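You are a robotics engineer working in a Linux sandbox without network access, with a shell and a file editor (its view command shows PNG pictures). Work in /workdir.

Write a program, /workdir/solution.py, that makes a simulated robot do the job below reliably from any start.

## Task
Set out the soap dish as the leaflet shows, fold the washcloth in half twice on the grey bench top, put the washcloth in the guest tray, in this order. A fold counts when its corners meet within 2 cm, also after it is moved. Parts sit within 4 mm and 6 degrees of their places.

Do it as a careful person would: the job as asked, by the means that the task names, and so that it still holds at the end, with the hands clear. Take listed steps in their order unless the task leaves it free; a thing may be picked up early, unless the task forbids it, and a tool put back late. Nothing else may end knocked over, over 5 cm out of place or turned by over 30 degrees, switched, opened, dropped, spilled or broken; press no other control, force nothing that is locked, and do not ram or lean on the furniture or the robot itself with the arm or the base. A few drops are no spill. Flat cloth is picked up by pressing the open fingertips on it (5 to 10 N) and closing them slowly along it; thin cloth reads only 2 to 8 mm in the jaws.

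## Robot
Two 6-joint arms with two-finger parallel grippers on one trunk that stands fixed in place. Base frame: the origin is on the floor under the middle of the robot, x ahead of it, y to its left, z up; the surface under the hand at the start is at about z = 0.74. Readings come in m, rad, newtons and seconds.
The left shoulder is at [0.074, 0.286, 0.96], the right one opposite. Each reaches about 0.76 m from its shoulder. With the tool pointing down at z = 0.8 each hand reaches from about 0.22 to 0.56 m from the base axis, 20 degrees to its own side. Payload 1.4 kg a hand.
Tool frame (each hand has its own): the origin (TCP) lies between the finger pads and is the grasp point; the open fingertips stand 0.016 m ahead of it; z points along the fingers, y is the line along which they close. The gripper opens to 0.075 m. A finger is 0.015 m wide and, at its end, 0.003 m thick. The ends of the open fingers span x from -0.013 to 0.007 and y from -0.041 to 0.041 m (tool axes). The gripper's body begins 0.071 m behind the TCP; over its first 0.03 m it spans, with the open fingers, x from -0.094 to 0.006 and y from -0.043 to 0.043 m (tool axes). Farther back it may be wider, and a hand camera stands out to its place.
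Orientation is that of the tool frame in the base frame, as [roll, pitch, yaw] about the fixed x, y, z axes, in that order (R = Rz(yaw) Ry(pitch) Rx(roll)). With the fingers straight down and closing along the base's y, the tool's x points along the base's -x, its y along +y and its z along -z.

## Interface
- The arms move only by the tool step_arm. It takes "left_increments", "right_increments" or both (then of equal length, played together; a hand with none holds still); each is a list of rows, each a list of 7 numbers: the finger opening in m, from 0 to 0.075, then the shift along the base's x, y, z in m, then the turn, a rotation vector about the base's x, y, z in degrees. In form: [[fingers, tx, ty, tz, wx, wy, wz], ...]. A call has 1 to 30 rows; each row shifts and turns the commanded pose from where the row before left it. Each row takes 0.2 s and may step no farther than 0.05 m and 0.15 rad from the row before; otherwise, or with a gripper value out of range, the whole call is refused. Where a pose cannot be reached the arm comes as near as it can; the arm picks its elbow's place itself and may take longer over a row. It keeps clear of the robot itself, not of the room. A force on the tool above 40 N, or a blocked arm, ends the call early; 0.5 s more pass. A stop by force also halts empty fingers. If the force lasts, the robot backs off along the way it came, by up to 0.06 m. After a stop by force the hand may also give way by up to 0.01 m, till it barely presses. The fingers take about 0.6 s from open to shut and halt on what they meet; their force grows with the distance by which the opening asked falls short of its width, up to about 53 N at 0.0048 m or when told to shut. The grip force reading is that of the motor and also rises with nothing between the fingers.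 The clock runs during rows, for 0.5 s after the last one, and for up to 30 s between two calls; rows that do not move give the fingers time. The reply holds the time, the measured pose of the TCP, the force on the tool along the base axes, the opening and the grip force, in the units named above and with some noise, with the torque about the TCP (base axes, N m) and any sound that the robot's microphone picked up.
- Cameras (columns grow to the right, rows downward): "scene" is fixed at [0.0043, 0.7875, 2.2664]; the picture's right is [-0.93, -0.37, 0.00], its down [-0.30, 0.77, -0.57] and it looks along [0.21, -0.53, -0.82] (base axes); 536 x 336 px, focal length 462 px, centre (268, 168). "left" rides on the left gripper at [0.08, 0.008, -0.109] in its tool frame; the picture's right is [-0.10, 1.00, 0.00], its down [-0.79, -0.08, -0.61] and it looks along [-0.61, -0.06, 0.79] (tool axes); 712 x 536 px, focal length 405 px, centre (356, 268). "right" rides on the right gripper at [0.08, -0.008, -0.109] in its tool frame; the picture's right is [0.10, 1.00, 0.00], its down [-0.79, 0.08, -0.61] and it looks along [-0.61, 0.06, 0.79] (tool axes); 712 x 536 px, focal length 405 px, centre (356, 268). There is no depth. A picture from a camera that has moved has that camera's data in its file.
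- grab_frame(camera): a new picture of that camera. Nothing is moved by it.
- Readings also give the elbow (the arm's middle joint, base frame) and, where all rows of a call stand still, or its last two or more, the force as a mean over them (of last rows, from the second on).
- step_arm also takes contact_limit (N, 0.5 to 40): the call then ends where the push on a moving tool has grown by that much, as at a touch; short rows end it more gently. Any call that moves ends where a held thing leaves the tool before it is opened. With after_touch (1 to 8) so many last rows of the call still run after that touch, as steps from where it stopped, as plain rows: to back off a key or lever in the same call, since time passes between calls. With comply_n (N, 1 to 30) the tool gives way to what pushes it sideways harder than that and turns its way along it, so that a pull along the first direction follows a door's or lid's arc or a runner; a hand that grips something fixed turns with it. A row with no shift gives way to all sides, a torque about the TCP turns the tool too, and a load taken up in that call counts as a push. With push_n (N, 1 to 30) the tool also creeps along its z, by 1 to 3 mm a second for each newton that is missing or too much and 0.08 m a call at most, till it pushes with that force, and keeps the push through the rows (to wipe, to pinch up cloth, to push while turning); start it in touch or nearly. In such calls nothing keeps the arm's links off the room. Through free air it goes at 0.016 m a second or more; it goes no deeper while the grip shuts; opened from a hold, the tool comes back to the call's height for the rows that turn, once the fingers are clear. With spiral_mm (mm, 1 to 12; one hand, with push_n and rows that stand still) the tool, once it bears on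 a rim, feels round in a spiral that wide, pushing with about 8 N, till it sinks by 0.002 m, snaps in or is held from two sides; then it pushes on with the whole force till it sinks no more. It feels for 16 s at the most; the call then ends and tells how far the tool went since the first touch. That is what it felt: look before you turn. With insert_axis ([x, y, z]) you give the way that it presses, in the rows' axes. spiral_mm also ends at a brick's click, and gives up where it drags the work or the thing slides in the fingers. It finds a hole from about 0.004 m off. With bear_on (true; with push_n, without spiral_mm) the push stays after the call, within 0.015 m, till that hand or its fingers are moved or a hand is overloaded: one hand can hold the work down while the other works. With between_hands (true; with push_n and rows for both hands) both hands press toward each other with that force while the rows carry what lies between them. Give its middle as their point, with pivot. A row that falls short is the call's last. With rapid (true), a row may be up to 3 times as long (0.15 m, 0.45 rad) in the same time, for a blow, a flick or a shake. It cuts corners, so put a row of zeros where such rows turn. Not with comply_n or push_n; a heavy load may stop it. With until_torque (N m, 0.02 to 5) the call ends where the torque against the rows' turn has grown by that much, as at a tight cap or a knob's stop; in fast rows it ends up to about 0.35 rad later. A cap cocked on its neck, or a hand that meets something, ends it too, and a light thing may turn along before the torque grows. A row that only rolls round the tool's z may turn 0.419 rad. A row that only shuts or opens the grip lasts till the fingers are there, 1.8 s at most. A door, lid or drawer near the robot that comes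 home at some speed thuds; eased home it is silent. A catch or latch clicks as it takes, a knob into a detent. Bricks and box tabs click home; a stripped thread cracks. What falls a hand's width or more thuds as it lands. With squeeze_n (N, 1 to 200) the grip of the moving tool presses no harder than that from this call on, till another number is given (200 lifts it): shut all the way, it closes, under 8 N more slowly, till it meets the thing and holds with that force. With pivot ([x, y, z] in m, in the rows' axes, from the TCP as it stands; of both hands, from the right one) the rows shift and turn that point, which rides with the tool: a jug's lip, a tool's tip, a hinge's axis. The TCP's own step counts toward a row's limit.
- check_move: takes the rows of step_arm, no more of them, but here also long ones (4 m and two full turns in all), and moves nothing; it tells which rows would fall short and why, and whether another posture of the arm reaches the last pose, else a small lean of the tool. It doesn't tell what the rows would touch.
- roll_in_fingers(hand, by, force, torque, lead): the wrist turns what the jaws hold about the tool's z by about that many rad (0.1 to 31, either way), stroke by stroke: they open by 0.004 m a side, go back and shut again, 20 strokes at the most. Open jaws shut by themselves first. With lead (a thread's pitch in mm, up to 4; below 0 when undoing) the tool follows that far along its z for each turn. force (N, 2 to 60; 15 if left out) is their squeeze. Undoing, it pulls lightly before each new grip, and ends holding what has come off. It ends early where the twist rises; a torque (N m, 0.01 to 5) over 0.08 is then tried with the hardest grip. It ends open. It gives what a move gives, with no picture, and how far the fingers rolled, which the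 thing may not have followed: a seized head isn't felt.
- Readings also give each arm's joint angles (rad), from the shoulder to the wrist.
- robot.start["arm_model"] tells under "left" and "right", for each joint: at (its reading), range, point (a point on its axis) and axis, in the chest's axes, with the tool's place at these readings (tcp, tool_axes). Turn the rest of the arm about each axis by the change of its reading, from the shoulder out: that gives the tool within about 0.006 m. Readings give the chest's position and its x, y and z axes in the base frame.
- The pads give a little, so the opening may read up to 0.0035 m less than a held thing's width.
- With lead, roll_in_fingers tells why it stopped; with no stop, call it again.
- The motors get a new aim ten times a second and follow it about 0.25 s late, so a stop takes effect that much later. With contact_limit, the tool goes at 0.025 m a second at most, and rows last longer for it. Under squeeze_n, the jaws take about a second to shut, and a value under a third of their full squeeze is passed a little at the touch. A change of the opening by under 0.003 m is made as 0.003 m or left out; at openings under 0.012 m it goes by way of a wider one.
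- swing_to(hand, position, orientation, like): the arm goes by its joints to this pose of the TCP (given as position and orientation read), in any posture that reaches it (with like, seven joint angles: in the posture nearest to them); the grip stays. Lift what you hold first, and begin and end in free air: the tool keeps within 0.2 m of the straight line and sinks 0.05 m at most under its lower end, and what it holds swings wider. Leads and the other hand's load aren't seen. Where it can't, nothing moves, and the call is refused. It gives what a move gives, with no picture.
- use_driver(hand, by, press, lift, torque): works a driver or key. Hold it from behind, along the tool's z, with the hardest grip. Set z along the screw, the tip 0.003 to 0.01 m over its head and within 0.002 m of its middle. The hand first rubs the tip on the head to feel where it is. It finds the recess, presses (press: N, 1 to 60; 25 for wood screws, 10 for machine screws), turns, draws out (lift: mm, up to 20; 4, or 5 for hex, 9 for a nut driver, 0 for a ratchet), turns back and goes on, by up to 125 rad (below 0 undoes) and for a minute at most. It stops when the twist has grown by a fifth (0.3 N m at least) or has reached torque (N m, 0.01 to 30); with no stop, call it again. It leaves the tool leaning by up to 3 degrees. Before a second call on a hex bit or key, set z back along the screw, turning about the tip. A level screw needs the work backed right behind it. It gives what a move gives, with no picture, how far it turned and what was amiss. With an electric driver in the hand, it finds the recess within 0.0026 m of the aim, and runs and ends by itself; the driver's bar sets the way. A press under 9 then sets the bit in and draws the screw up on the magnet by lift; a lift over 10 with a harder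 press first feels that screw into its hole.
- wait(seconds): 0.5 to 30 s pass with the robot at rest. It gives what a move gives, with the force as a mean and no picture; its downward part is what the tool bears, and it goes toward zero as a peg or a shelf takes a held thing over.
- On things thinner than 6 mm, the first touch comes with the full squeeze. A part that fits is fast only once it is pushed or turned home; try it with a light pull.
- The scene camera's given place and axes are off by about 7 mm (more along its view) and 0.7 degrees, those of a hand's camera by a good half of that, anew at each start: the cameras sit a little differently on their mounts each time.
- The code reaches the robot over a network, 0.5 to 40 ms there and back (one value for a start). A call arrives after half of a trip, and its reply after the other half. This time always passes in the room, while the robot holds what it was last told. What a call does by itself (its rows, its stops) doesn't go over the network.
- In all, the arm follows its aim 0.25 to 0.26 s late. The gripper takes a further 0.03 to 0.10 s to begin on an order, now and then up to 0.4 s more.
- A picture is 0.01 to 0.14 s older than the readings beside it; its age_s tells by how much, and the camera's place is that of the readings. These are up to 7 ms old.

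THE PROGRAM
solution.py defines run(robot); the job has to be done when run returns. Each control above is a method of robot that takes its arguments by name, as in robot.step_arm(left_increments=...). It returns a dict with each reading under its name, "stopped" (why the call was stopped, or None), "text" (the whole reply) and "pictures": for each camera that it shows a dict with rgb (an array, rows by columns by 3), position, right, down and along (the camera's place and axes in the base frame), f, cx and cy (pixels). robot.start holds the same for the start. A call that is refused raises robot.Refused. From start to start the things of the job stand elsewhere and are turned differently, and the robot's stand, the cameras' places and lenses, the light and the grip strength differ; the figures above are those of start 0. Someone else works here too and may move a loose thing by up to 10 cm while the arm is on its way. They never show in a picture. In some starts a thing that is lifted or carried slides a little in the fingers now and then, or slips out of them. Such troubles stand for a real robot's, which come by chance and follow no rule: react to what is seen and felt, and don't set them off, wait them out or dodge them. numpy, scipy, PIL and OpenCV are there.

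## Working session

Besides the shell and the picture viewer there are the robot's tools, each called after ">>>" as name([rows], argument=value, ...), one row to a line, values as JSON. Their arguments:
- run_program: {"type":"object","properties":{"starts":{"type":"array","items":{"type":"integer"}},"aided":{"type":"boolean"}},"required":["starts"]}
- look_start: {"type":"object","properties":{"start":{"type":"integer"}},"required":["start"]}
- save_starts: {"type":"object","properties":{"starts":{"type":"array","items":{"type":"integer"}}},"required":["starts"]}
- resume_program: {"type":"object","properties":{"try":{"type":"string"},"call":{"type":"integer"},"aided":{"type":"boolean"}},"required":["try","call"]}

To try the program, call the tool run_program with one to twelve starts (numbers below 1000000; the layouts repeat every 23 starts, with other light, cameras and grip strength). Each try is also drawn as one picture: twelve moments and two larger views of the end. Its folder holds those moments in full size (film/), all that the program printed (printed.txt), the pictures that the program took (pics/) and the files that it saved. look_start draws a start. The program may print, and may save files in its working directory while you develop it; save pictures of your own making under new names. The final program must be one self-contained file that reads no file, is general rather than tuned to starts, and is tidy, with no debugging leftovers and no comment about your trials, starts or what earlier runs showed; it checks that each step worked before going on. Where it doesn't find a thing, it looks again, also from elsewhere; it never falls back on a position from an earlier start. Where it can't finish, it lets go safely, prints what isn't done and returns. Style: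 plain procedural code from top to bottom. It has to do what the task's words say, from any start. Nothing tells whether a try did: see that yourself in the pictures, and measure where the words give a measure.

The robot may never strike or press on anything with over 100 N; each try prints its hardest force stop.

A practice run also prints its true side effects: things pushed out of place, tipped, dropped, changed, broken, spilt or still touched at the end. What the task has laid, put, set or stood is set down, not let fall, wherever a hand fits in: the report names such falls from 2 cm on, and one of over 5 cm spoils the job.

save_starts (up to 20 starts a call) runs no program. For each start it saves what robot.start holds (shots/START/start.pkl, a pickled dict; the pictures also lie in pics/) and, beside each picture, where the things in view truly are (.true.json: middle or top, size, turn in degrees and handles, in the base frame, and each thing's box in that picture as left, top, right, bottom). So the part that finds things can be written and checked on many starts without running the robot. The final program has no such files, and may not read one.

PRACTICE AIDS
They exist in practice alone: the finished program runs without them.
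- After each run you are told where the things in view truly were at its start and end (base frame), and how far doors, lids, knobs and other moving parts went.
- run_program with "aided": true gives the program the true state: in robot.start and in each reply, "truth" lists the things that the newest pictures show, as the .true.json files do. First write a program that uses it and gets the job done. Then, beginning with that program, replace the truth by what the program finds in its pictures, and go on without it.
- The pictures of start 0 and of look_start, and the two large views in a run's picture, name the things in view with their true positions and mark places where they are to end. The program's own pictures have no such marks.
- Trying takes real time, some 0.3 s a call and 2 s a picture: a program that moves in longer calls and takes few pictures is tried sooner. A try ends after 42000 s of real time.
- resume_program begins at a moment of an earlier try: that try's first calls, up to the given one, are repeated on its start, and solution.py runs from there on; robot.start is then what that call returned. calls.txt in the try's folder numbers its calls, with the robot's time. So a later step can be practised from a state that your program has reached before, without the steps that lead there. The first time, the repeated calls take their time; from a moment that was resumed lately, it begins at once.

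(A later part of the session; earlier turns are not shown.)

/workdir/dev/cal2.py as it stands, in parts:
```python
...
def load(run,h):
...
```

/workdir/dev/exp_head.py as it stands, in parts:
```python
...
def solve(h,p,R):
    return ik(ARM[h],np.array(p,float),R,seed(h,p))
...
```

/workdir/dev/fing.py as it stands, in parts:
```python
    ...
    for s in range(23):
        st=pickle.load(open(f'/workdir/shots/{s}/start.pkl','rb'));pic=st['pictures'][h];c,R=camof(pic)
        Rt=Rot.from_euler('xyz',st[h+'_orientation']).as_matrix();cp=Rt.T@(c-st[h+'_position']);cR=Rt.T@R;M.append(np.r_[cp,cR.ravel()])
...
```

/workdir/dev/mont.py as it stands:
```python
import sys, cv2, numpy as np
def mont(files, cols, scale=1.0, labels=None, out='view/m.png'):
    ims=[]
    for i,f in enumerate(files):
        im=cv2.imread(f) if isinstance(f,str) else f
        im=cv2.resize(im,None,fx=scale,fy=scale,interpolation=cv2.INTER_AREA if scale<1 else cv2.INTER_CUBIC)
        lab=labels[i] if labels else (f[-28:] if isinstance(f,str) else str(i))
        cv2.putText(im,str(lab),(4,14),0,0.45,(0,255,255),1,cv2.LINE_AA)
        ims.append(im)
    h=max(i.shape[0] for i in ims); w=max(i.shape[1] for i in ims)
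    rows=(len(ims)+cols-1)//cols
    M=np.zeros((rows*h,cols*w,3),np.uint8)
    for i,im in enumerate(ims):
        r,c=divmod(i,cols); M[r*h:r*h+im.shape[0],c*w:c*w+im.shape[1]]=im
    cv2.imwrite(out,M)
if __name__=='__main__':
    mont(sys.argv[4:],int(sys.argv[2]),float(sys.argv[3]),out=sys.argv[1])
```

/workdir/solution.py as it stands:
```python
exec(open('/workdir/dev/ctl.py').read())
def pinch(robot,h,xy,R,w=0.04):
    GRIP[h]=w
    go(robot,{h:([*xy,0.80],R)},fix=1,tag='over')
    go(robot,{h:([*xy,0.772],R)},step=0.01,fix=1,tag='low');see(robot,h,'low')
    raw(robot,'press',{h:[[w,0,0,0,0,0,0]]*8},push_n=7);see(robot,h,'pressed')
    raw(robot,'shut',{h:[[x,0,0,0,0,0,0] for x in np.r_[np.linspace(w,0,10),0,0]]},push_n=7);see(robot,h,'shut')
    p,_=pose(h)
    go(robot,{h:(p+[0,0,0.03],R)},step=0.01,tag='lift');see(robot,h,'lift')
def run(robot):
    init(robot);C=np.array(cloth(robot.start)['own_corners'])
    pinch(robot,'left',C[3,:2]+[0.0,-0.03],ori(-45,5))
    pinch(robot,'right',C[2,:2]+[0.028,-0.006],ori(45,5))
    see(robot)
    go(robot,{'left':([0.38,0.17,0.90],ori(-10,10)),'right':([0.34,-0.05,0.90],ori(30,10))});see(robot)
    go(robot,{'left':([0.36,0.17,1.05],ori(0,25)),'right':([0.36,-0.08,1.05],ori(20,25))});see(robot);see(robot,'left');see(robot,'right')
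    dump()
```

```bash
cd /workdir
mkdir -p src; cat > src/10_arm.py <<'EOF'
"""Sets out the soap dish, folds the washcloth in half twice and lays it in the guest tray.

The arms' readings are some degrees off, so both arms are first calibrated on pictures of the
tray. Every thing is then measured again from close by before it is taken or set down, and each
step is checked in a new picture. Lengths are in m, angles in rad, places in the base frame.
"""
import cv2
import numpy as np
from scipy import ndimage
from scipy.optimize import least_squares
from scipy.spatial.transform import Rotation

HANDS = ("left", "right")
OTHER = {"left": "right", "right": "left"}
BENCH_Z = 0.74
UP = np.array([0.0, 0.0, 1.0])
DEG = np.pi / 180

ROBOT = {}    # the link to the robot and its last reply
ARM = {}      # by hand: model, calibration and state of the command
THINGS = {}   # by name: where the thing was last measured
SIGHTS = []   # measurements of things at rest, for the calibration
BENCH = {}    # the bench top's front and left edges


# ------------------------------------------------------------------ geometry

def turn(vector):
    return cv2.Rodrigues(np.asarray(vector, float))[0]


def turn_of(matrix):
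    return Rotation.from_matrix(matrix).as_rotvec()


def yaw_matrix(yaw):
    return turn([0, 0, yaw])


def yaw_of(matrix):
    return np.arctan2(matrix[1, 0], matrix[0, 0])


def wrap(angle, period=2 * np.pi):
    return (angle + period / 2) % period - period / 2


def unit(vector):
    return vector / (np.linalg.norm(vector, axis=-1, keepdims=True) + 1e-12)


def heading(yaw):
    return np.array([np.cos(yaw), np.sin(yaw), 0.0])


def compose(a, b):
    """Poses are pairs of a position and a rotation matrix."""
    return a[0] + a[1] @ b[0], a[1] @ b[1]


def inverse(a):
    return -a[1].T @ a[0], a[1].T


def flat_pose(x, y, z, yaw):
    return np.array([x, y, z], float), yaw_matrix(yaw)


def raised(pose, height):
    return pose[0] + height * UP, pose[1]


# ------------------------------------------------------------------ the arms

JOINTS = [0, 1, 3, 4, 5, 6]
UPRIGHT = np.array([0, 0, 1, 1, 1, 0]) * np.pi / 2
DOWN = np.diag([-1.0, 1.0, -1.0])
TIP = np.array([-0.001, 0.0, 0.016])   # between the fingertips, in the tool frame
OPEN = 0.075
FRICTION = np.array([0.0055, 0.021, 0.016, 0.010, 0.009, 0.010])   # how far a joint trails
STIFFNESS = np.array([80.0, 80.0, 80.0, 40.0, 40.0, 10.0])         # N m a radian

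# Spread of an arm's errors: joint zeros, shift and tilt of its base, shift and turn of its hand, sag.
ERROR_SPREAD = np.r_[np.array([1, 1.5, 1.5, 3, 3, 3]) * DEG, [0.008] * 3, [0.6 * DEG] * 2,
                     [0.003] * 3, [1.5 * DEG] * 3, [0.02] * 2]


def tool_axes(yaw, lean=0.0, side=0.0):
    """Fingers down and closing across the heading yaw; lean tips them towards that heading."""
    return yaw_matrix(yaw) @ turn([side, 0, 0]) @ turn([0, -lean, 0]) @ DOWN


def chain(hand, q):
    """The model's TCP pose at these joint angles, with a point and the axis of each joint."""
    arm = ARM[hand]
    pose, points, axes = (np.zeros(3), np.eye(3)), [], []
    for point, axis, angle in zip(arm["point"], arm["axis"], q - arm["at"]):
        points.append(pose[0] + pose[1] @ point)
        axes.append(pose[1] @ axis)
        step = turn(axis * angle)
        pose = compose(pose, (point - step @ point, step))
    return compose(pose, arm["tcp"]), np.array(points), np.array(axes)


def model_joints(hand, positions, axes):
    """Joint angles that give these TCP poses in the model; a stretched arm where too far."""
    tcp, points, joint_axes = ARM[hand]["upright"]
    wrist = np.array([points[3, 0], points[3, 1], points[4, 2]])
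    fore = points[3] - points[2]
    upper, lower = np.linalg.norm(points[2] - points[1]), np.linalg.norm(fore)
    w = positions + axes @ (DOWN.T @ (wrist - tcp[0])) - np.r_[points[0, :2], points[1, 2]]
    swing = np.arctan2(w[:, 1], w[:, 0])
    local = Rotation.from_rotvec(np.outer(-swing, UP)).as_matrix() @ axes @ DOWN.T
    pitch = np.arctan2(local[:, 0, 2], local[:, 2, 2])
    tilt = -np.arcsin(np.clip(local[:, 1, 2], -1, 1))
    roll = np.arctan2(local[:, 1, 0], local[:, 1, 1])
    drop = points[3, 2] - wrist[2]
    out = np.hypot(w[:, 0], w[:, 1]) - (points[1, 0] - points[0, 0]) + drop * np.sin(pitch)
    high = w[:, 2] + drop * np.cos(pitch)
    bend = np.arccos(np.clip((out ** 2 + high ** 2 - upper ** 2 - lower ** 2) / (2 * upper * lower), -1, 1))
    shoulder = np.arctan2(out, high) - np.arctan2(lower * np.sin(bend), upper + lower * np.cos(bend))
    elbow = bend - np.arctan2(fore[0], fore[2])
    return UPRIGHT + np.c_[swing * np.sign(joint_axes[0, 2]), shoulder, elbow, pitch - shoulder - elbow,
                           tilt * np.sign(joint_axes[4, 0]), roll * np.sign(joint_axes[5, 2])]


def sag_levers(q):
    """Rough level distance of the wrist from the shoulder and from the elbow."""
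    fore = 0.25 * np.sin(q[..., 1] + q[..., 2] - 0.24)
    return np.stack([0.26 * np.sin(q[..., 1]) + fore - 0.35, fore - 0.2], -1)


def error_frames(hand):
    error, shoulder = ARM[hand]["error"], ARM[hand]["upright"][1][1]
    tilt = turn([error[9], error[10], 0])
    return (shoulder - tilt @ shoulder + error[6:9], tilt), (TIP + error[11:14], turn(error[14:17]))


def tip_pose(hand, q, with_twists=False):
    """Calibrated pose of the fingertips; on request also its twist for each of the arm's errors."""
    error, levers = ARM[hand]["error"], sag_levers(q)
    base, mount = error_frames(hand)
    tcp, points, axes = chain(hand, q + error[:6] + np.r_[0, error[17:] * levers, 0, 0, 0])
    pose = compose(compose(base, tcp), mount)
    if not with_twists:
        return pose
    joints = np.c_[np.cross(axes, pose[0] - base[0] - points @ base[1].T), axes]
    level, none = np.eye(3)[:2], np.zeros((3, 3))
    return pose, np.r_[joints, np.c_[np.eye(3), none], np.c_[np.cross(level, pose[0] - points[1]), level],
                       np.c_[pose[1].T, none], np.c_[none, pose[1].T], joints[1:3] * levers[:, None]].T


def joints_for(hand, poses):
    """Joint readings that put the fingertips at these poses, and how much room the joints have left."""
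    error = ARM[hand]["error"]
    base, mount = (inverse(frame) for frame in error_frames(hand))
    positions, axes = np.array([p[0] for p in poses]), np.array([p[1] for p in poses])
    q = model_joints(hand, (positions + axes @ mount[0]) @ base[1].T + base[0], base[1] @ axes @ mount[1])
    q -= error[:6]
    q[:, 1:3] -= error[17:] * sag_levers(q)
    low, high = ARM[hand]["range"].T
    return np.clip(q, low, high), np.minimum(q - low, high - q).min(1)


def in_reach(hand, poses, room=0.03):
    return joints_for(hand, poses)[1].min() > room


def hand_pose(hand):
    return tip_pose(hand, ARM[hand]["q"])


def read_tcp(reply, hand):
    return (np.array(reply[hand + "_position"]),
            Rotation.from_euler("xyz", reply[hand + "_orientation"]).as_matrix())


def take_reading(reply):
    ROBOT["reply"] = reply
    for hand in HANDS:
        position, axes = read_tcp(reply, hand)
        ARM[hand]["q"] = model_joints(hand, position[None], axes[None])[0]
        ARM[hand]["width"] = reply[hand + "_grip_width"]


def camera_pose(picture):
    axes = np.array([picture["right"], picture["down"], picture["along"]], float).T
    return np.array(picture["position"], float), Rotation.from_matrix(axes).as_matrix()


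def set_up(robot):
    ROBOT["link"] = robot
    for store in (THINGS, SIGHTS, BENCH):
        store.clear()
    start = robot.start
    chest = np.array(start["chest position"])
    for hand in HANDS:
        model = start["arm_model"][hand]
        limits = np.array(model["range"])[JOINTS] + np.outer(FRICTION + 0.012, [1, -1])
        limits[2, 0] = 0.42   # the elbow stays a little bent
        tips = compose(read_tcp(start, hand), (TIP, np.eye(3)))
        ARM[hand] = {
            "at": np.array(model["at"])[JOINTS], "range": limits,
            "point": np.array(model["point"])[JOINTS] + chest, "axis": unit(np.array(model["axis"])[JOINTS]),
            "tcp": (np.array(model["tcp"]) + chest, Rotation.from_matrix(np.array(model["tool_axes"]).T).as_matrix()),
            "camera": compose(inverse(tips), camera_pose(start["pictures"][hand])),
            "error": np.zeros(len(ERROR_SPREAD)), "grip": OPEN,
            "lead": np.zeros(6), "unsure": np.ones(6, bool)}
        ARM[hand]["upright"] = chain(hand, UPRIGHT)
    take_reading(start)


# ------------------------------------------------------------------ moving

def send(rows, **options):
    """Plays rows for one or both hands and tells whether they ran in full."""
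    count = len(next(iter(rows.values())))
    for first in range(0, count, 30):
        lists = {hand + "_increments": np.asarray(part[first:first + 30], float).tolist()
                 for hand, part in rows.items()}
        reply = ROBOT["link"].step_arm(**lists, **options)
        take_reading(reply)
        if reply["stopped"] or "out of reach" in reply["text"]:
            for hand in rows:
                ARM[hand].update(lead=np.zeros(6), unsure=np.ones(6, bool))
            return False
    return True


def still_rows(openings):
    return [[opening, 0, 0, 0, 0, 0, 0] for opening in openings]


def rows_along(hand, commands):
    """Rows that take the hand's command through these joint angles."""
    arm = ARM[hand]
    poses = [chain(hand, q)[0] for q in [arm["q"] + arm["lead"], *commands]]
    return np.array([np.r_[arm["grip"], b[0] - a[0], turn_of(b[1] @ a[1].T) / DEG] for a, b in zip(poses, poses[1:])])


def send_commands(commands, rest=1, **options):
    rows = {hand: rows_along(hand, path) for hand, path in commands.items()}
    sizes = np.max([np.maximum(np.linalg.norm(r[:, 1:4], axis=1) / 0.049, np.linalg.norm(r[:, 4:], axis=1) / 8.4)
                    for r in rows.values()], axis=0)
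    pieces = sizes.astype(int) + 1
    for hand, part in rows.items():
        part[:, 1:] /= pieces[:, None]
        rows[hand] = list(np.repeat(part, pieces, axis=0)) + still_rows([ARM[hand]["grip"]] * rest)
    if not send(rows, **options):
        return False
    for hand, path in commands.items():
        ARM[hand]["lead"] = path[-1] - ARM[hand]["q"]
    return True


def follow(paths, touching=False, rest=1, **options):
    """Takes the joints along these paths. Each command leads its joint by what friction holds back."""
    commands, ways, before = {}, {}, {hand: ARM[hand]["q"] for hand in paths}
    for hand, path in paths.items():
        aim, lead, way = ARM[hand]["q"], ARM[hand]["lead"], np.zeros(6)
        commands[hand] = []
        for q in path:
            moves = abs(q - aim) > 0.0015
            way = np.where(moves, np.sign(q - aim), way)
            if len(path) == 1:
                pulling = (way * lead > 0.7 * FRICTION) & (way * lead < 1.5 * FRICTION)
                lead = np.where(moves & ~pulling, 0.85 * way * FRICTION, lead)
            else:
                lead = np.where(moves, way * FRICTION, lead)
            aim = np.where(moves, q, aim)
            commands[hand].append(aim + lead)
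        ways[hand] = way
    if not send_commands(commands, rest, **options):
        return False
    for hand in paths:
        arm = ARM[hand]
        if not touching:
            slid = (ways[hand] != 0) & (abs(arm["q"] - before[hand]) > 0.004)
            arm["lead"] += slid * np.where(arm["unsure"], 1.0, 0.2) * (ways[hand] * FRICTION - arm["lead"])
            arm["unsure"] &= ~slid
    return True


def eased(count):
    """Fractions of a move that starts briskly and ends gently."""
    share = np.arange(1, count + 1) / count
    return np.sin(share * np.pi / 2) if count > 2 else share


def between(a, b, share):
    return a[0] + share * (b[0] - a[0]), turn(share * turn_of(b[1] @ a[1].T)) @ a[1]


def move(targets, step=0.025, within=None, **options):
    """Moves the fingertips in straight lines; with within, goes on until they are that near."""
    starts = {hand: hand_pose(hand) for hand in targets}
    count = 1 + int(max(max(np.linalg.norm(pose[0] - starts[hand][0]) / step,
                            np.linalg.norm(turn_of(pose[1] @ starts[hand][1].T)) / 0.1)
                        for hand, pose in targets.items()))
    done = follow({hand: joints_for(hand, [between(starts[hand], pose, s) for s in eased(count)])[0]
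                   for hand, pose in targets.items()}, **options)
    for _ in range(4 if within else 0):
        off = {hand: joints_for(hand, [pose])[0] for hand, pose in targets.items() if miss(hand, pose) > within}
        if not off:
            break
        done = follow(off, **options)
    return done


def miss(hand, pose):
    now = hand_pose(hand)
    return np.linalg.norm(np.r_[now[0] - pose[0], 0.06 * turn_of(now[1] @ pose[1].T)])


def travel(hand, pose, height=0.0, within=None):
    """Goes to a pose by the joints; on the way the fingertips keep above height and both ends."""
    now = hand_pose(hand)
    far = np.linalg.norm((pose[0] - now[0])[:2]) > 0.03 or np.linalg.norm(turn_of(pose[1] @ now[1].T)) > 0.4
    floor = max(min(now[0][2], pose[0][2]), height if far else 0.0)
    stops = [ARM[hand]["q"]] + [lifted_joints(hand, end, floor) for end in (now, pose)]
    stops.append(joints_for(hand, [pose])[0][0])
    path = []
    for leg, (a, b) in enumerate(zip(stops, stops[1:])):
        size = np.max(abs(b - a) / [0.08, 0.08, 0.1, 0.12, 0.12, 0.13])
        if size < 0.02:
            continue
        for share in eased(int(size * 1.3) + 2):
            q = a + share * (b - a)
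            path.append(lifted_joints(hand, tip_pose(hand, q), floor) if leg == 1 else q)
    done = follow({hand: path}, rest=2) if path else True
    if within and miss(hand, pose) > within:
        done = move({hand: pose}, within=within)
    return done


def lifted_joints(hand, pose, floor):
    """Joint angles for this pose, raised to floor if lower; the tool tips outwards if it must."""
    position = np.r_[pose[0][:2], max(pose[0][2], floor)]
    outwards = unit(np.cross(position - ARM[hand]["point"][0], UP))
    q, room = joints_for(hand, [(position, turn(outwards * tip) @ pose[1]) for tip in np.arange(0, 0.6, 0.02)])
    return q[np.argmax(room > -1e-6)]


def set_grip(hand, opening, rows=4, **options):
    ARM[hand]["grip"] = opening
    return send({hand: still_rows([opening] * rows)}, **options)


def park(hand):
    """Takes the arm out to its own side, clear of the other one."""
    yaw = (0.35 if hand == "left" else -0.35)
    pose = np.r_[ARM[hand]["point"][0][:2], 0.98] + 0.22 * heading(yaw), tool_axes(yaw, 5 * DEG)
    if np.linalg.norm(hand_pose(hand)[0] - pose[0]) > 0.04:
        travel(hand, pose, 0.87)
EOF
cat > src/20_see.py <<'EOF'


# ------------------------------------------------------------------ pictures

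# Convex pieces of the finger on the tool's +y side (y from its pad), in the tool frame.
FINGER_CUTS = [(0.016, 0.0065, -0.008, 0.003), (-0.013, 0.006, -0.029, 0.007),
               (-0.052, 0.006, -0.058, 0.024), (-0.071, 0.004, -0.060, 0.025)]
APEX = np.array([0.0062, 0.0388, 0.0150])   # the corner of an open fingertip that the camera sees on top


def project(view, points):
    local = (points - view["pose"][0]) @ view["pose"][1]
    return local[..., :2] / np.maximum(local[..., 2:], 1e-3) * view["f"] + view["centre"]


def on_plane(view, pixels, z):
    rays = np.c_[(pixels - view["centre"]) / view["f"], np.ones(len(pixels))] @ view["pose"][1].T
    return view["pose"][0] + rays * ((z - view["pose"][0][2]) / np.minimum(rays[:, 2:], -1e-3))


def sample(image, pixels):
    """Interpolated values of an image at pixels given as an array of rows by columns by 2."""
    pixels = pixels.astype(np.float32)
    return cv2.remap(image, pixels[..., 0], pixels[..., 1], cv2.INTER_LINEAR, borderMode=cv2.BORDER_REPLICATE)


def gripper_mask(view, hand, width):
    """Where the hand's own gripper hides the view."""
    mask = np.zeros(view["rgb"].shape[:2], np.uint8)
    pieces = [[(x, y, z) for x in (0.004, -0.06) for y in (-0.062, 0.062) for z in (-0.062, -0.085)]]
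    for side in (-1, 1):
        cuts = [[(x, side * (width / 2 + y), z) for x in (near, far) for y in (0, thick)]
                for z, near, far, thick in FINGER_CUTS]
        pieces += [a + b for a, b in zip(cuts, cuts[1:])]
    for piece in pieces:
        pixels = project(view | {"pose": ARM[hand]["camera"]}, np.array(piece) - TIP)
        cv2.fillConvexPoly(mask, cv2.convexHull(pixels.round().astype(np.int32)), 1)
    return cv2.dilate(mask, np.ones((9, 9), np.uint8)) > 0


def make_view(picture, camera):
    rgb = np.asarray(picture["rgb"])
    view = {"camera": camera, "rgb": rgb, "f": picture["f"], "centre": np.array([picture["cx"], picture["cy"]]) - 0.5,
            "log": np.log(cv2.GaussianBlur(rgb.astype(np.float32), (0, 0), 0.8) + 6)}
    if camera in HANDS:
        view.update(q=ARM[camera]["q"], width=ARM[camera]["width"])
        return refresh(view)
    return view | {"pose": camera_pose(picture), "blind": np.zeros(rgb.shape[:2], bool)}


def refresh(view):
    """Works out a hand camera's place with the present calibration."""
    hand = view["camera"]
    view["hand"] = tip_pose(hand, view["q"])
    view["pose"] = compose(view["hand"], ARM[hand]["camera"])
    view["blind"] = gripper_mask(view, hand, view["width"])
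    return view


def look(camera):
    return make_view(ROBOT["link"].grab_frame(camera=camera)["pictures"][camera], camera)


def shade(view, weights):
    return view["log"] @ np.array(weights, np.float32)


def fingertip_pixel(view, guess):
    """The top of the dark fingertip near this pixel, if it stands out from what is behind it."""
    left, top = int(guess[0]) - 40, int(guess[1]) - 40
    patch = cv2.GaussianBlur(view["rgb"].max(2).astype(np.float32), (0, 0), 0.7)[top:top + 100, left:left + 80]
    patch = cv2.resize(patch, None, fx=4, fy=4)
    dark, light = np.percentile(patch[-60:], 15), np.median(patch[:200])
    mask = cv2.morphologyEx((patch < dark + 0.45 * (light - dark)).astype(np.uint8), cv2.MORPH_OPEN, np.ones((9, 9)))
    labels = cv2.connectedComponents(mask)[1]
    if light < 1.6 * dark + 5 or not labels[-1].any():
        return None
    rows, columns = np.nonzero(labels == np.bincount(labels[-1][labels[-1] > 0]).argmax())
    cap = columns[rows < rows.min() + 10]
    if rows.min() < 8 or np.ptp(cap) > 50:
        return None
    return np.array([left + (cap.mean() + 0.5) / 4 - 0.5, top + rows.min() / 4 - 0.5])


def calibrate_camera(hand, views):
    """Finds how the camera sits on the gripper from where it sees the open fingertips."""
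    mount, corners = ARM[hand]["camera"], APEX * [[1, -1, 1], [1, 1, 1]] - TIP
    typical = {"rgb": np.median([view["rgb"] for view in views], axis=0)}
    seen = []
    for guess in project(views[0] | {"pose": mount}, corners):
        found = [p for p in (fingertip_pixel(view, guess) for view in views + [typical]) if p is not None]
        if not found:
            return False
        seen.append(np.median(found, axis=0))

    def moved(x):
        return mount[0] + x[:3], mount[1] @ yaw_matrix(x[3])

    change = least_squares(lambda x: (project(views[0] | {"pose": moved(x)}, corners) - seen).ravel(),
                           np.zeros(4), x_scale=0.01).x
    if np.linalg.norm(change[:3]) > 0.02 or abs(change[3]) > 2 * DEG:
        return False
    ARM[hand]["camera"] = moved(change)
    return True


# ------------------------------------------------------------------ shapes of the things

# Weights of log red, green and blue that are high on a material.
WOODY, BRIGHT, WHITE = (1, 0, -1), (1 / 3, 1 / 3, 1 / 3), (0, 0.3, 0.7)
BROWN, PINK, GREEN = (0.7, -0.7, -0.5), (1, -2, 1), (-1, 1.5, -0.5)
TRAY_FLOOR, DECK, POCKET_Y, WELL_Y, WELL = 0.005, 0.013, 0.100, -0.039, 0.194
X, Y, Z = np.eye(3)


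def edge_points(a, b, faces, weights, radius=0.0, crease=False):
    """Points along an edge between two faces. A crease shows from every side, others only as an outline."""
    a, b = np.array(a, float), np.array(b, float)
    count = max(2, round(np.linalg.norm(b - a) / 0.004))
    return [(a + (b - a) * (i + 0.5) / count - radius * (faces[0] + faces[1]), unit(b - a), *faces,
             weights, radius, crease) for i in range(count)]


def ring_points(half, y, z, level, facing, weights, radius=0.0, trim=0.0, crease=False):
    """The four edges of a level rectangle; facing is 1 for a block and -1 for a hole."""
    points = []
    for s in (-1, 1):
        points += edge_points((s * half[0], y - half[1] + trim, z), (s * half[0], y + half[1] - trim, z),
                              (level, facing * s * X), weights, radius, crease)
        points += edge_points((trim - half[0], y + s * half[1], z), (half[0] - trim, y + s * half[1], z),
                              (level, facing * s * Y), weights, radius, crease)
    return points


def block_points(size, weights, radius, corner):
    half = np.array(size[:2]) / 2
    points = ring_points(half, 0, size[2], Z, 1, weights, radius, corner)
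    points += ring_points(half, 0, 0, -Z, 1, weights, radius, corner)
    for sx, sy in ((1, 1), (1, -1), (-1, 1), (-1, -1)):
        x, y = sx * half[0], sy * half[1]
        points += edge_points((x, y, radius), (x, y, size[2] - radius), (sx * X, sy * Y), weights, corner)
    return points


def shape(size, boxes, points, tone, period):
    names = ("point", "along", "face", "other face", "weights", "radius", "crease")
    return {"size": np.array(size), "boxes": np.array(boxes, float), "tone": tone, "period": period,
            **{name: np.array(values) for name, values in zip(names, zip(*points))}}


def tray_shape(w=0.103, n=0.142, h=0.026, wall=0.006, pocket=(0.0485, 0.030)):
    front = WELL_Y + WELL / 2
    boxes = [[(-w, -n, 0), (wall - w, n, h)], [(w - wall, -n, 0), (w, n, h)], [(-w, -n, 0), (w, wall - n, h)],
             [(-w, -n, 0), (w, n, TRAY_FLOOR)], [(-w, front, 0), (w, POCKET_Y - pocket[1], DECK)],
             [(-w, POCKET_Y + pocket[1], 0), (w, n, DECK)], [(-w, front, 0), (-pocket[0], n, DECK)],
             [(pocket[0], front, 0), (w, n, DECK)]]
    points = ring_points((w, n), 0, 0, -Z, 1, WOODY) + ring_points(pocket, POCKET_Y, DECK, Z, -1, BRIGHT, crease=True)
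    for s in (-1, 1):
        points += edge_points((s * w, -n, h), (s * w, n, h), (Z, s * X), WOODY)
        points += edge_points((s * (w - wall), wall - n, h), (s * (w - wall), n, h), (Z, -s * X), BRIGHT, crease=True)
    points += edge_points((-w, -n, h), (w, -n, h), (Z, -Y), WOODY)
    points += edge_points((wall - w, n, DECK), (w - wall, n, DECK), (Z, Y), WOODY)
    points += edge_points((wall - w, wall - n, h), (w - wall, wall - n, h), (Z, Y), BRIGHT, crease=True)
    points += edge_points((wall - w, front, DECK), (w - wall, front, DECK), (Z, -Y), BRIGHT, crease=True)
    return shape((2 * w, 2 * n, h), boxes, points, (WOODY, 0.35), 2 * np.pi)


def dish_shape(n=0.0475, w=0.029, h=0.018, wall=0.003, radius=0.001, corner=0.005):
    boxes = [[(-n, -w, 0), (n, w, wall)], [(-n, -w, 0), (wall - n, w, h)], [(n - wall, -w, 0), (n, w, h)],
             [(-n, -w, 0), (n, wall - w, h)], [(-n, w - wall, 0), (n, w, h)]]
    points = block_points((2 * n, 2 * w, h), WHITE, radius, corner)
    points += ring_points((n - wall, w - wall), 0, h, Z, -1, WHITE, radius, wall)
    return shape((2 * n, 2 * w, h), boxes, points, None, np.pi)


def rest_shape(n=0.042, w=0.0235, h=0.022, runner=0.006, step=0.015, slat=0.009, pitch=0.0168, radius=0.001):
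    boxes, points = [], []
    for s in (-1, 1):
        y = s * (w - runner / 2)
        boxes.append([(-n, y - runner / 2, 0), (n, y + runner / 2, step)])
        points += [(p[0] + y * Y, *p[1:]) for p in block_points((2 * n, runner, step), BROWN, radius, radius)]
    for x in pitch * np.arange(-2, 3):
        boxes.append([(x - slat / 2, -w, step), (x + slat / 2, w, h)])
        points += [(p[0] + (x, 0, step), *p[1:]) for p in block_points((slat, 2 * w, h - step), BROWN, radius, radius)]
    return shape((2 * n, 2 * w, h), boxes, points, ((1, -0.7, -0.3), 0.2), np.pi)


def soap_shape(n=0.037, w=0.021, h=0.026, radius=0.005):
    return shape((2 * n, 2 * w, h), [[(-n, -w, 0), (n, w, h)]], block_points((2 * n, 2 * w, h), PINK, radius, radius),
                 (PINK, 0.2), np.pi)


SHAPES = {"tray": tray_shape(), "dish": dish_shape(), "rest": rest_shape(), "soap": soap_shape()}
PARTS = ("dish", "rest", "soap")


# ------------------------------------------------------------------ measuring a thing by its edges

def rays_hit(boxes, eye, points, near, far):
    """Whether the lines of sight through the points meet a box between two multiples of their length."""
    rays = points - eye + 1e-9
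    a, b = (boxes[:, None, 0] - eye) / rays, (boxes[:, None, 1] - eye) / rays
    enter, leave = np.minimum(a, b).max(2), np.maximum(a, b).min(2)
    return ((enter < leave) & (leave > near) & (enter < far)).any(0)


def visible_edges(view, name, pose, others):
    """The points of a thing's edges that this view shows, with their outward normals and colour weights."""
    form = SHAPES[name]
    eye = pose[1].T @ (view["pose"][0] - pose[0])
    sight = unit(form["point"] - eye)
    normal = unit(np.cross(form["along"], sight))
    outline = (sight * form["face"]).sum(1) * (sight * form["other face"]).sum(1) < 0
    outwards = np.where(form["crease"][:, None], form["other face"], form["face"] + form["other face"])
    normal *= np.sign((normal * outwards).sum(1))[:, None]
    points = form["point"] + normal * form["radius"][:, None]
    beside = points + normal * (0.0004 + 0.45 * form["radius"][:, None])
    if name == "dish":
        hidden = rays_hit(form["boxes"], eye, beside, 0, 1.02)
    else:
        hidden = rays_hit(form["boxes"], eye, beside + normal * 0.001, 0, 9) | rays_hit(form["boxes"], eye, beside, 0, 9)
    covered = rays_hit(form["boxes"], eye, points + 0.0004 * Z, 0, 0.995)
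    shown = np.where(form["crease"], ~covered, outline & ~hidden)
    points, normal = pose[0] + points[shown] @ pose[1].T, normal[shown] @ pose[1].T
    pixels = project(view, points)
    height, width = view["blind"].shape
    free = (pixels > 4).all(1) & (pixels < [width - 5, height - 5]).all(1)
    free &= (points - view["pose"][0]) @ view["pose"][1][:, 2] > 0.03
    free[free] &= ~view["blind"][pixels[free, 1].astype(int), pixels[free, 0].astype(int)]
    for other, (position, axes) in others.items():
        box = np.array([[-0.5, -0.5, 0], [0.5, 0.5, 1]]) * SHAPES[other]["size"] + [[-0.002], [0.002]]
        free &= ~rays_hit(box[None], axes.T @ (view["pose"][0] - position), (points - position) @ axes, 0, 1)
    return points[free], normal[free], form["weights"][shown][free]


def edge_offsets(view, pixels, across, weights, reach):
    """How far along its normal the picture's edge lies from each point, in pixels; NaN where none shows."""
    steps = np.arange(-reach - 1.5, reach + 1.6, 0.5)
    line = pixels[:, None] + across[:, None] * steps[:, None]
    along = across[:, None, ::-1] * [1, -1]
    colours = np.mean([sample(view["log"], line + along * shift) for shift in (-2.4, -1.2, 0, 1.2, 2.4)], axis=0)
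    profile = (colours * weights[:, None]).sum(2)
    fall = np.pad(profile[:, :-4] - profile[:, 4:], ((0, 0), (2, 2)))
    fall[sample(view["blind"].astype(np.float32), line) > 0] = 0
    best = np.clip((fall * np.exp(-0.5 * (steps / reach) ** 2)).argmax(1), 3, len(steps) - 4)
    before, peak, after = (fall[np.arange(len(best)), best + i] for i in (-1, 0, 1))
    offsets = steps[best] + 0.25 * np.clip((before - after) / np.minimum(before - 2 * peak + after, -1e-6), -1, 1)
    return np.where((peak > 0.06) & (before > 0) & (after > 0) & (peak >= np.maximum(before, after)), offsets, np.nan)


def fit(view, name, pose, spread, search=0.006, others=None):
    """Lays a thing's edges on those of the picture, starting from a pose that is known to about spread
    (shift and turn in its own axes). Gives the pose, the share of edge points that fit and their normal
    equations, or None if too little of it shows."""
    prior = pose
    reach = max(3.0, search * view["f"] / np.linalg.norm(pose[0] - view["pose"][0]))
    for reach in [max(2.5, reach * 0.7 ** i) for i in range(3 + int(np.log(reach / 2.5) / 0.357))]:
        points, normals, weights = visible_edges(view, name, pose, others or {})
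        if len(points) < 15:
            return None
        pixels = project(view, points)
        across = project(view, points + 1e-4 * normals) - pixels
        scale = np.linalg.norm(across, axis=1) / 1e-4
        offsets = edge_offsets(view, pixels, unit(across), weights, reach)
        found = ~np.isnan(offsets)
        levers, directions = (points - pose[0]) @ pose[1], normals @ pose[1]
        slopes = (np.c_[directions, np.cross(levers, directions)] * scale[:, None])[found]
        away = np.r_[pose[1].T @ (pose[0] - prior[0]), turn_of(prior[1].T @ pose[1])]
        step = np.zeros(6)
        for width in np.array([1.0, 0.5, 0.3, 0.25, 0.25]) * reach:
            rest = offsets[found] - slopes @ step
            weight = 1 / (1 + (rest / width) ** 2) ** 2 / max(1.0, reach / 4) ** 2
            normal = slopes.T @ (slopes * weight[:, None])
            step = np.linalg.solve(normal + np.diag(spread ** -2.0),
                                   slopes.T @ (weight * offsets[found]) - away / spread ** 2)
        pose = compose(pose, (step[:3], turn(step[3:])))
    rest = offsets[found] - slopes @ step
    return {"pose": pose, "share": (abs(rest) < np.maximum(1.0, 0.0005 * scale[found])).sum() / len(points),
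            "count": len(points), "normal": normal, "pull": slopes.T @ (weight * rest),
            "spread": np.sqrt(np.diag(np.linalg.inv(normal + np.diag(spread ** -2.0))))}


# ------------------------------------------------------------------ searching the bench

CELL = 0.002
GRID = np.stack(np.meshgrid(np.arange(0.12, 0.86, CELL), np.arange(-0.70, 0.56, CELL), indexing="ij"), -1)


def from_above(view, image, z):
    """An image redrawn on the grid of the level z, and how well the view shows each cell."""
    points = np.dstack([GRID, np.full(GRID.shape[:2], z)])
    pixels = project(view, points)
    clear = np.pad(~view["blind"][2:-2, 2:-2], 2).astype(np.float32)
    rays = points - view["pose"][0]
    steep = -rays[..., 2] / np.linalg.norm(rays, axis=2)
    shown = (sample(clear, pixels) > 0.99) & (rays @ view["pose"][1][:, 2] > 0.03) & (steep > 0.3)
    return sample(image, pixels), (shown * steep ** 2).astype(np.float32)


def evidence(views, name, level):
    """For each cell, between -1 and 1: whether it looks like this thing, standing at that level."""
    form, total, weight = SHAPES[name], 0.0, 0.15
    for view in views:
        if form["tone"]:
            weights, threshold = form["tone"]
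            tone, shown = from_above(view, shade(view, weights), level + form["size"][2] * 0.6)
            vote = np.clip((tone - threshold) / (0.4 * threshold), -1, 1)
            if name == "rest":
                light, _ = from_above(view, shade(view, BRIGHT), level + form["size"][2] * 0.6)
                usual = np.percentile(light[shown > 0], 70) if shown.any() else 0.0
                vote = np.minimum(vote, np.clip((usual - 0.35 - light) / 0.15, -1, 1))
        else:
            light, shown = from_above(view, shade(view, WHITE), level + form["size"][2])
            ridge = cv2.morphologyEx(light, cv2.MORPH_TOPHAT, np.ones((6, 6), np.uint8))
            vote = cv2.dilate(np.clip(ridge / 0.07 - 1, -1, 1), np.ones((2, 2), np.uint8))
        total, weight = total + vote * shown, weight + shown
    return (total / weight).astype(np.float32)


def template(name, yaw):
    size = SHAPES[name]["size"]
    half = int((np.hypot(size[0], size[1]) / 2 + 0.03) / CELL)
    cells = np.stack(np.meshgrid(*[np.arange(-half, half + 1) * CELL] * 2, indexing="ij"), -1)
    outside = (abs(cells @ yaw_matrix(yaw)[:2, :2]) - size[:2] / 2).max(2)
    if name == "dish":
        on, off = abs(outside + 0.0015) < 0.002, (abs(outside + 0.0015) > 0.007) & (outside < 0.014)
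    else:
        on, off = outside < 0, (outside > 0.006) & (outside < 0.022)
    return (on / on.sum() - off / off.sum()).astype(np.float32) / 2


def candidates(views, name, level=BENCH_Z, count=3):
    """The likeliest places of a thing in these views, best first, each with a score of up to 1."""
    votes = evidence(views, name, level)
    yaws = np.arange(0, np.pi, 6 * DEG)
    scores = np.array([cv2.filter2D(votes, -1, template(name, yaw), borderType=cv2.BORDER_CONSTANT) for yaw in yaws])
    best, places = scores.max(0), []
    for _ in range(count):
        i, j = np.unravel_index(best.argmax(), best.shape)
        places.append((best[i, j], flat_pose(*GRID[i, j], level, yaws[scores[:, i, j].argmax()])))
        best[np.linalg.norm(GRID - GRID[i, j], axis=2) < 0.04] = -1
    return places


# ------------------------------------------------------------------ calibration

def note_sight(view, name, found):
    """Keeps a measurement of a thing that lies on the bench; it stays one landmark until it is moved."""
    thing = THINGS.get(name)
    if not thing or not thing.get("mark"):
        thing = THINGS[name] = {"mark": {"place": np.r_[found["pose"][0][:2], yaw_of(found["pose"][1])]}}
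    thing["pose"] = levelled(found["pose"], BENCH_Z)
    SIGHTS.append({"hand": view["camera"], "q": view["q"], "mark": thing["mark"], "normal": found["normal"],
                   "pull": found["pull"], "seen": compose(inverse(view["pose"]), found["pose"])})


def levelled(pose, z):
    return flat_pose(pose[0][0], pose[0][1], z, yaw_of(pose[1]))


def calibrate():
    """Fits the errors of both arms, and the places of the landmarks, to all sights."""
    marks = list({id(sight["mark"]): sight["mark"] for sight in SIGHTS}.values())
    column = {id(mark): 2 * len(ERROR_SPREAD) + 3 * i for i, mark in enumerate(marks)}
    play = np.array([0.1, 0.1, 0.1, 0.25, 0.25, 0.25]) * DEG
    for lenience in (100.0, 10.0, 3.0, 1.0, 1.0):
        stiffness = np.r_[np.tile(ERROR_SPREAD ** -2.0, 2), np.ones(3 * len(marks))]
        normal = np.diag(stiffness)
        pull = -stiffness * np.r_[ARM["left"]["error"], ARM["right"]["error"], np.zeros(3 * len(marks))]
        for sight in SIGHTS:
            hand, place = sight["hand"], sight["mark"]["place"]
            tips, twists = tip_pose(hand, sight["q"], True)
            position, axes = compose(compose(tips, ARM[hand]["camera"]), sight["seen"])
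            gap = np.r_[axes.T @ (np.r_[place[:2], BENCH_Z] - position), turn_of(axes.T @ yaw_matrix(place[2]))]
            carried = np.r_[axes.T @ (twists[:3] + np.cross(twists[3:].T, position - tips[0]).T), axes.T @ twists[3:]]
            slopes = np.zeros((6, len(pull)))
            first = HANDS.index(hand) * len(ERROR_SPREAD)
            slopes[:, first:first + len(ERROR_SPREAD)] = -carried
            first = column[id(sight["mark"])]
            slopes[:3, first:first + 2], slopes[3:, first + 2] = axes.T[:, :2], axes[2]
            noise = (carried[:, :6] * play ** 2) @ carried[:, :6].T + np.diag([0.0007 ** 2] * 3 + [(0.2 * DEG) ** 2] * 3)
            soften = np.linalg.inv(np.eye(6) + sight["normal"] @ noise)
            weight = soften @ sight["normal"]
            force = soften @ sight["pull"] - weight @ gap
            sight["misfit"] = force @ np.linalg.solve(weight + np.eye(6), force)
            trust = 1 / (1 + sight["misfit"] / (12 * lenience))
            normal += trust * slopes.T @ weight @ slopes
            pull += trust * slopes.T @ force
        step = np.linalg.solve(normal, pull)
        for hand, change in zip(HANDS, step[:2 * len(ERROR_SPREAD)].reshape(2, -1)):
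            ARM[hand]["error"] = ARM[hand]["error"] + change
        for mark in marks:
            mark["place"] = mark["place"] + step[column[id(mark)]:][:3]
    for thing in THINGS.values():
        if thing.get("mark"):
            x, y, yaw = thing["mark"]["place"]
            thing["pose"] = flat_pose(x, y, BENCH_Z, yaw)
EOF
cat > dev/build.py <<'EOF'
import sys,glob
# usage: build.py            -> final solution.py ;  build.py hook.py -> dev solution.py
src=''.join(open(f).read() for f in sorted(glob.glob('/workdir/src/*.py')))
if len(sys.argv)>1:
    src+='\n\n'+open('/workdir/dev/hooks.py').read()+''.join('\n'+open(f).read() for f in sys.argv[1:] if f!='-')
open('/workdir/solution.py','w').write(src)
EOF
cat > dev/lib.py <<'EOF'
import glob,pickle,sys,json,os
for _f in sorted(glob.glob('/workdir/src/*.py')): exec(compile(open(_f).read(),_f,'exec'))
np.set_printoptions(precision=4,suppress=True,linewidth=200)
from mont import mont
class Fake:
    def __init__(s,st): s.start=st
def shot(s): return pickle.load(open(f'/workdir/shots/{s}/start.pkl','rb'))
NAMES={'tray':'guest tray','dish':'soap dish','rest':'slatted soap rest','soap':'soap bar'}
def truth_poses(things):
    o={}
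    for n,m in NAMES.items():
        for t in things:
            if t['name']==m and 'centre' in t: o[n]=flat_pose(*t['centre'][:2],t['foot_top_z'][0],t['yaw']*DEG)
    return o
def layout(s):
    T=json.load(open(f'/workdir/shots/{s%23}/pics/000_scene.true.json'))['things'];return truth_poses(T),T
def overlay(view,items,im=None,zoom=1):
    im=cv2.resize(view['rgb'][...,::-1],None,fx=zoom,fy=zoom,interpolation=cv2.INTER_CUBIC) if im is None else im
    for name,pose,col in items:
        P,_,_=visible_edges(view,name,pose,{})
        for u in (project(view,P)+0.5)*zoom-0.5: cv2.circle(im,(int(round(u[0])),int(round(u[1]))),0 if zoom<2 else 1,col,-1)
    return im
EOF
cd dev; python3 - <<'EOF'
from lib import *
import time
set_up(Fake(shot(0)));rng=np.random.default_rng(0)
for h in HANDS:
    print(ARM[h]['q'],shot(0)[h+'_joint angles'])
    ARM[h]['error']=rng.normal(size=19)*ERROR_SPREAD
    q=np.array([0.3,0.6,1.2,1.0,1.4,0.5]);p,T=tip_pose(h,q,True);print(joints_for(h,[p]))
    N=[]
    for i in range(19):
        ARM[h]['error'][i]+=1e-6;p2=tip_pose(h,q);ARM[h]['error'][i]-=1e-6;N.append(np.r_[p2[0]-p[0],turn_of(p2[1]@p[1].T)]/1e-6)
    print(abs(np.array(N).T-T).max(0))
for s in range(23):
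    st=shot(s);set_up(Fake(st));V=[make_view(st['pictures'][c],c) for c in('scene','right','left')];tp,_=layout(s);t=time.time()
    C=candidates(V,'tray');sc,p=C[0]
    print(s,round(sc,2),round(C[1][0],2),np.round((p[0]-tp['tray'][0])[:2]*1000),round(wrap(yaw_of(p[1])-yaw_of(tp['tray'][1]),np.pi)/DEG),round(time.time()-t,2))
EOF
```

```text
[0.7818 0.3248 1.3475 1.4668 1.5782 0.7692] [0.782, 0.325, 0.0, 1.347, 1.468, 1.578, 0.77]
(array([[0.2999, 0.6001, 1.1998, 1.0002, 1.4   , 0.4999]]), array([0.5137]))
[0.0133 0.0107 0.0107 0.0107 0.0096 0.0123 0.     0.     0.     0.0135 0.0114 0.0186 0.0275 0.0348 0.0093 0.0138 0.0174 0.0005 0.0005]
[0.166  0.2105 1.686  1.2404 1.5608 0.1634] [0.166, 0.211, 0.0, 1.686, 1.241, 1.56, 0.164]
(array([[0.3002, 0.6001, 1.1999, 0.9998, 1.4   , 0.5001]]), array([0.5141]))
[0.0048 0.0038 0.0038 0.0038 0.0035 0.0045 0.     0.     0.     0.0122 0.0078 0.0079 0.0126 0.0121 0.004  0.0063 0.006  0.0002 0.0002]
0 0.45 0.43 [ 3. 41.] 9 0.76
1 0.58 0.43 [ 0. 19.] 0 0.62
2 0.64 0.47 [-4. 12.] 2 0.62
3 0.74 0.48 [-7. 14.] 2 0.66
4 0.45 0.34 [ 4. 10.] 0 0.68
5 0.39 0.35 [-17.  11.] -6 0.68
6 0.66 0.54 [9. 0.] 1 0.66
7 0.46 0.37 [14. -8.] -1 0.72
8 0.41 0.41 [ 10. -25.] 5 0.78
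9 0.52 0.49 [-6. 28.] 0 0.59
10 0.7 0.49 [ 5. 25.] 3 0.78
11 0.51 0.37 [ 1. 24.] 3 0.75
12 0.79 0.51 [-4. -1.] 1 0.91
13 0.56 0.47 [6. 5.] -3 0.62
14 0.66 0.5 [-14.  -1.] 1 0.66
15 0.58 0.45 [  3. -22.] -4 0.6
16 0.7 0.64 [ 2. -3.] -2 0.67
17 0.71 0.47 [  4. -12.] -5 0.62
18 0.62 0.6 [-12. -21.] 2 0.84
19 0.61 0.42 [-2. -3.] -1 0.61
20 0.7 0.58 [ 0. -2.] -1 0.61
21 0.42 0.39 [-5. -7.] 1 0.63
22 0.5 0.41 [28.  1.] -4 0.55
```

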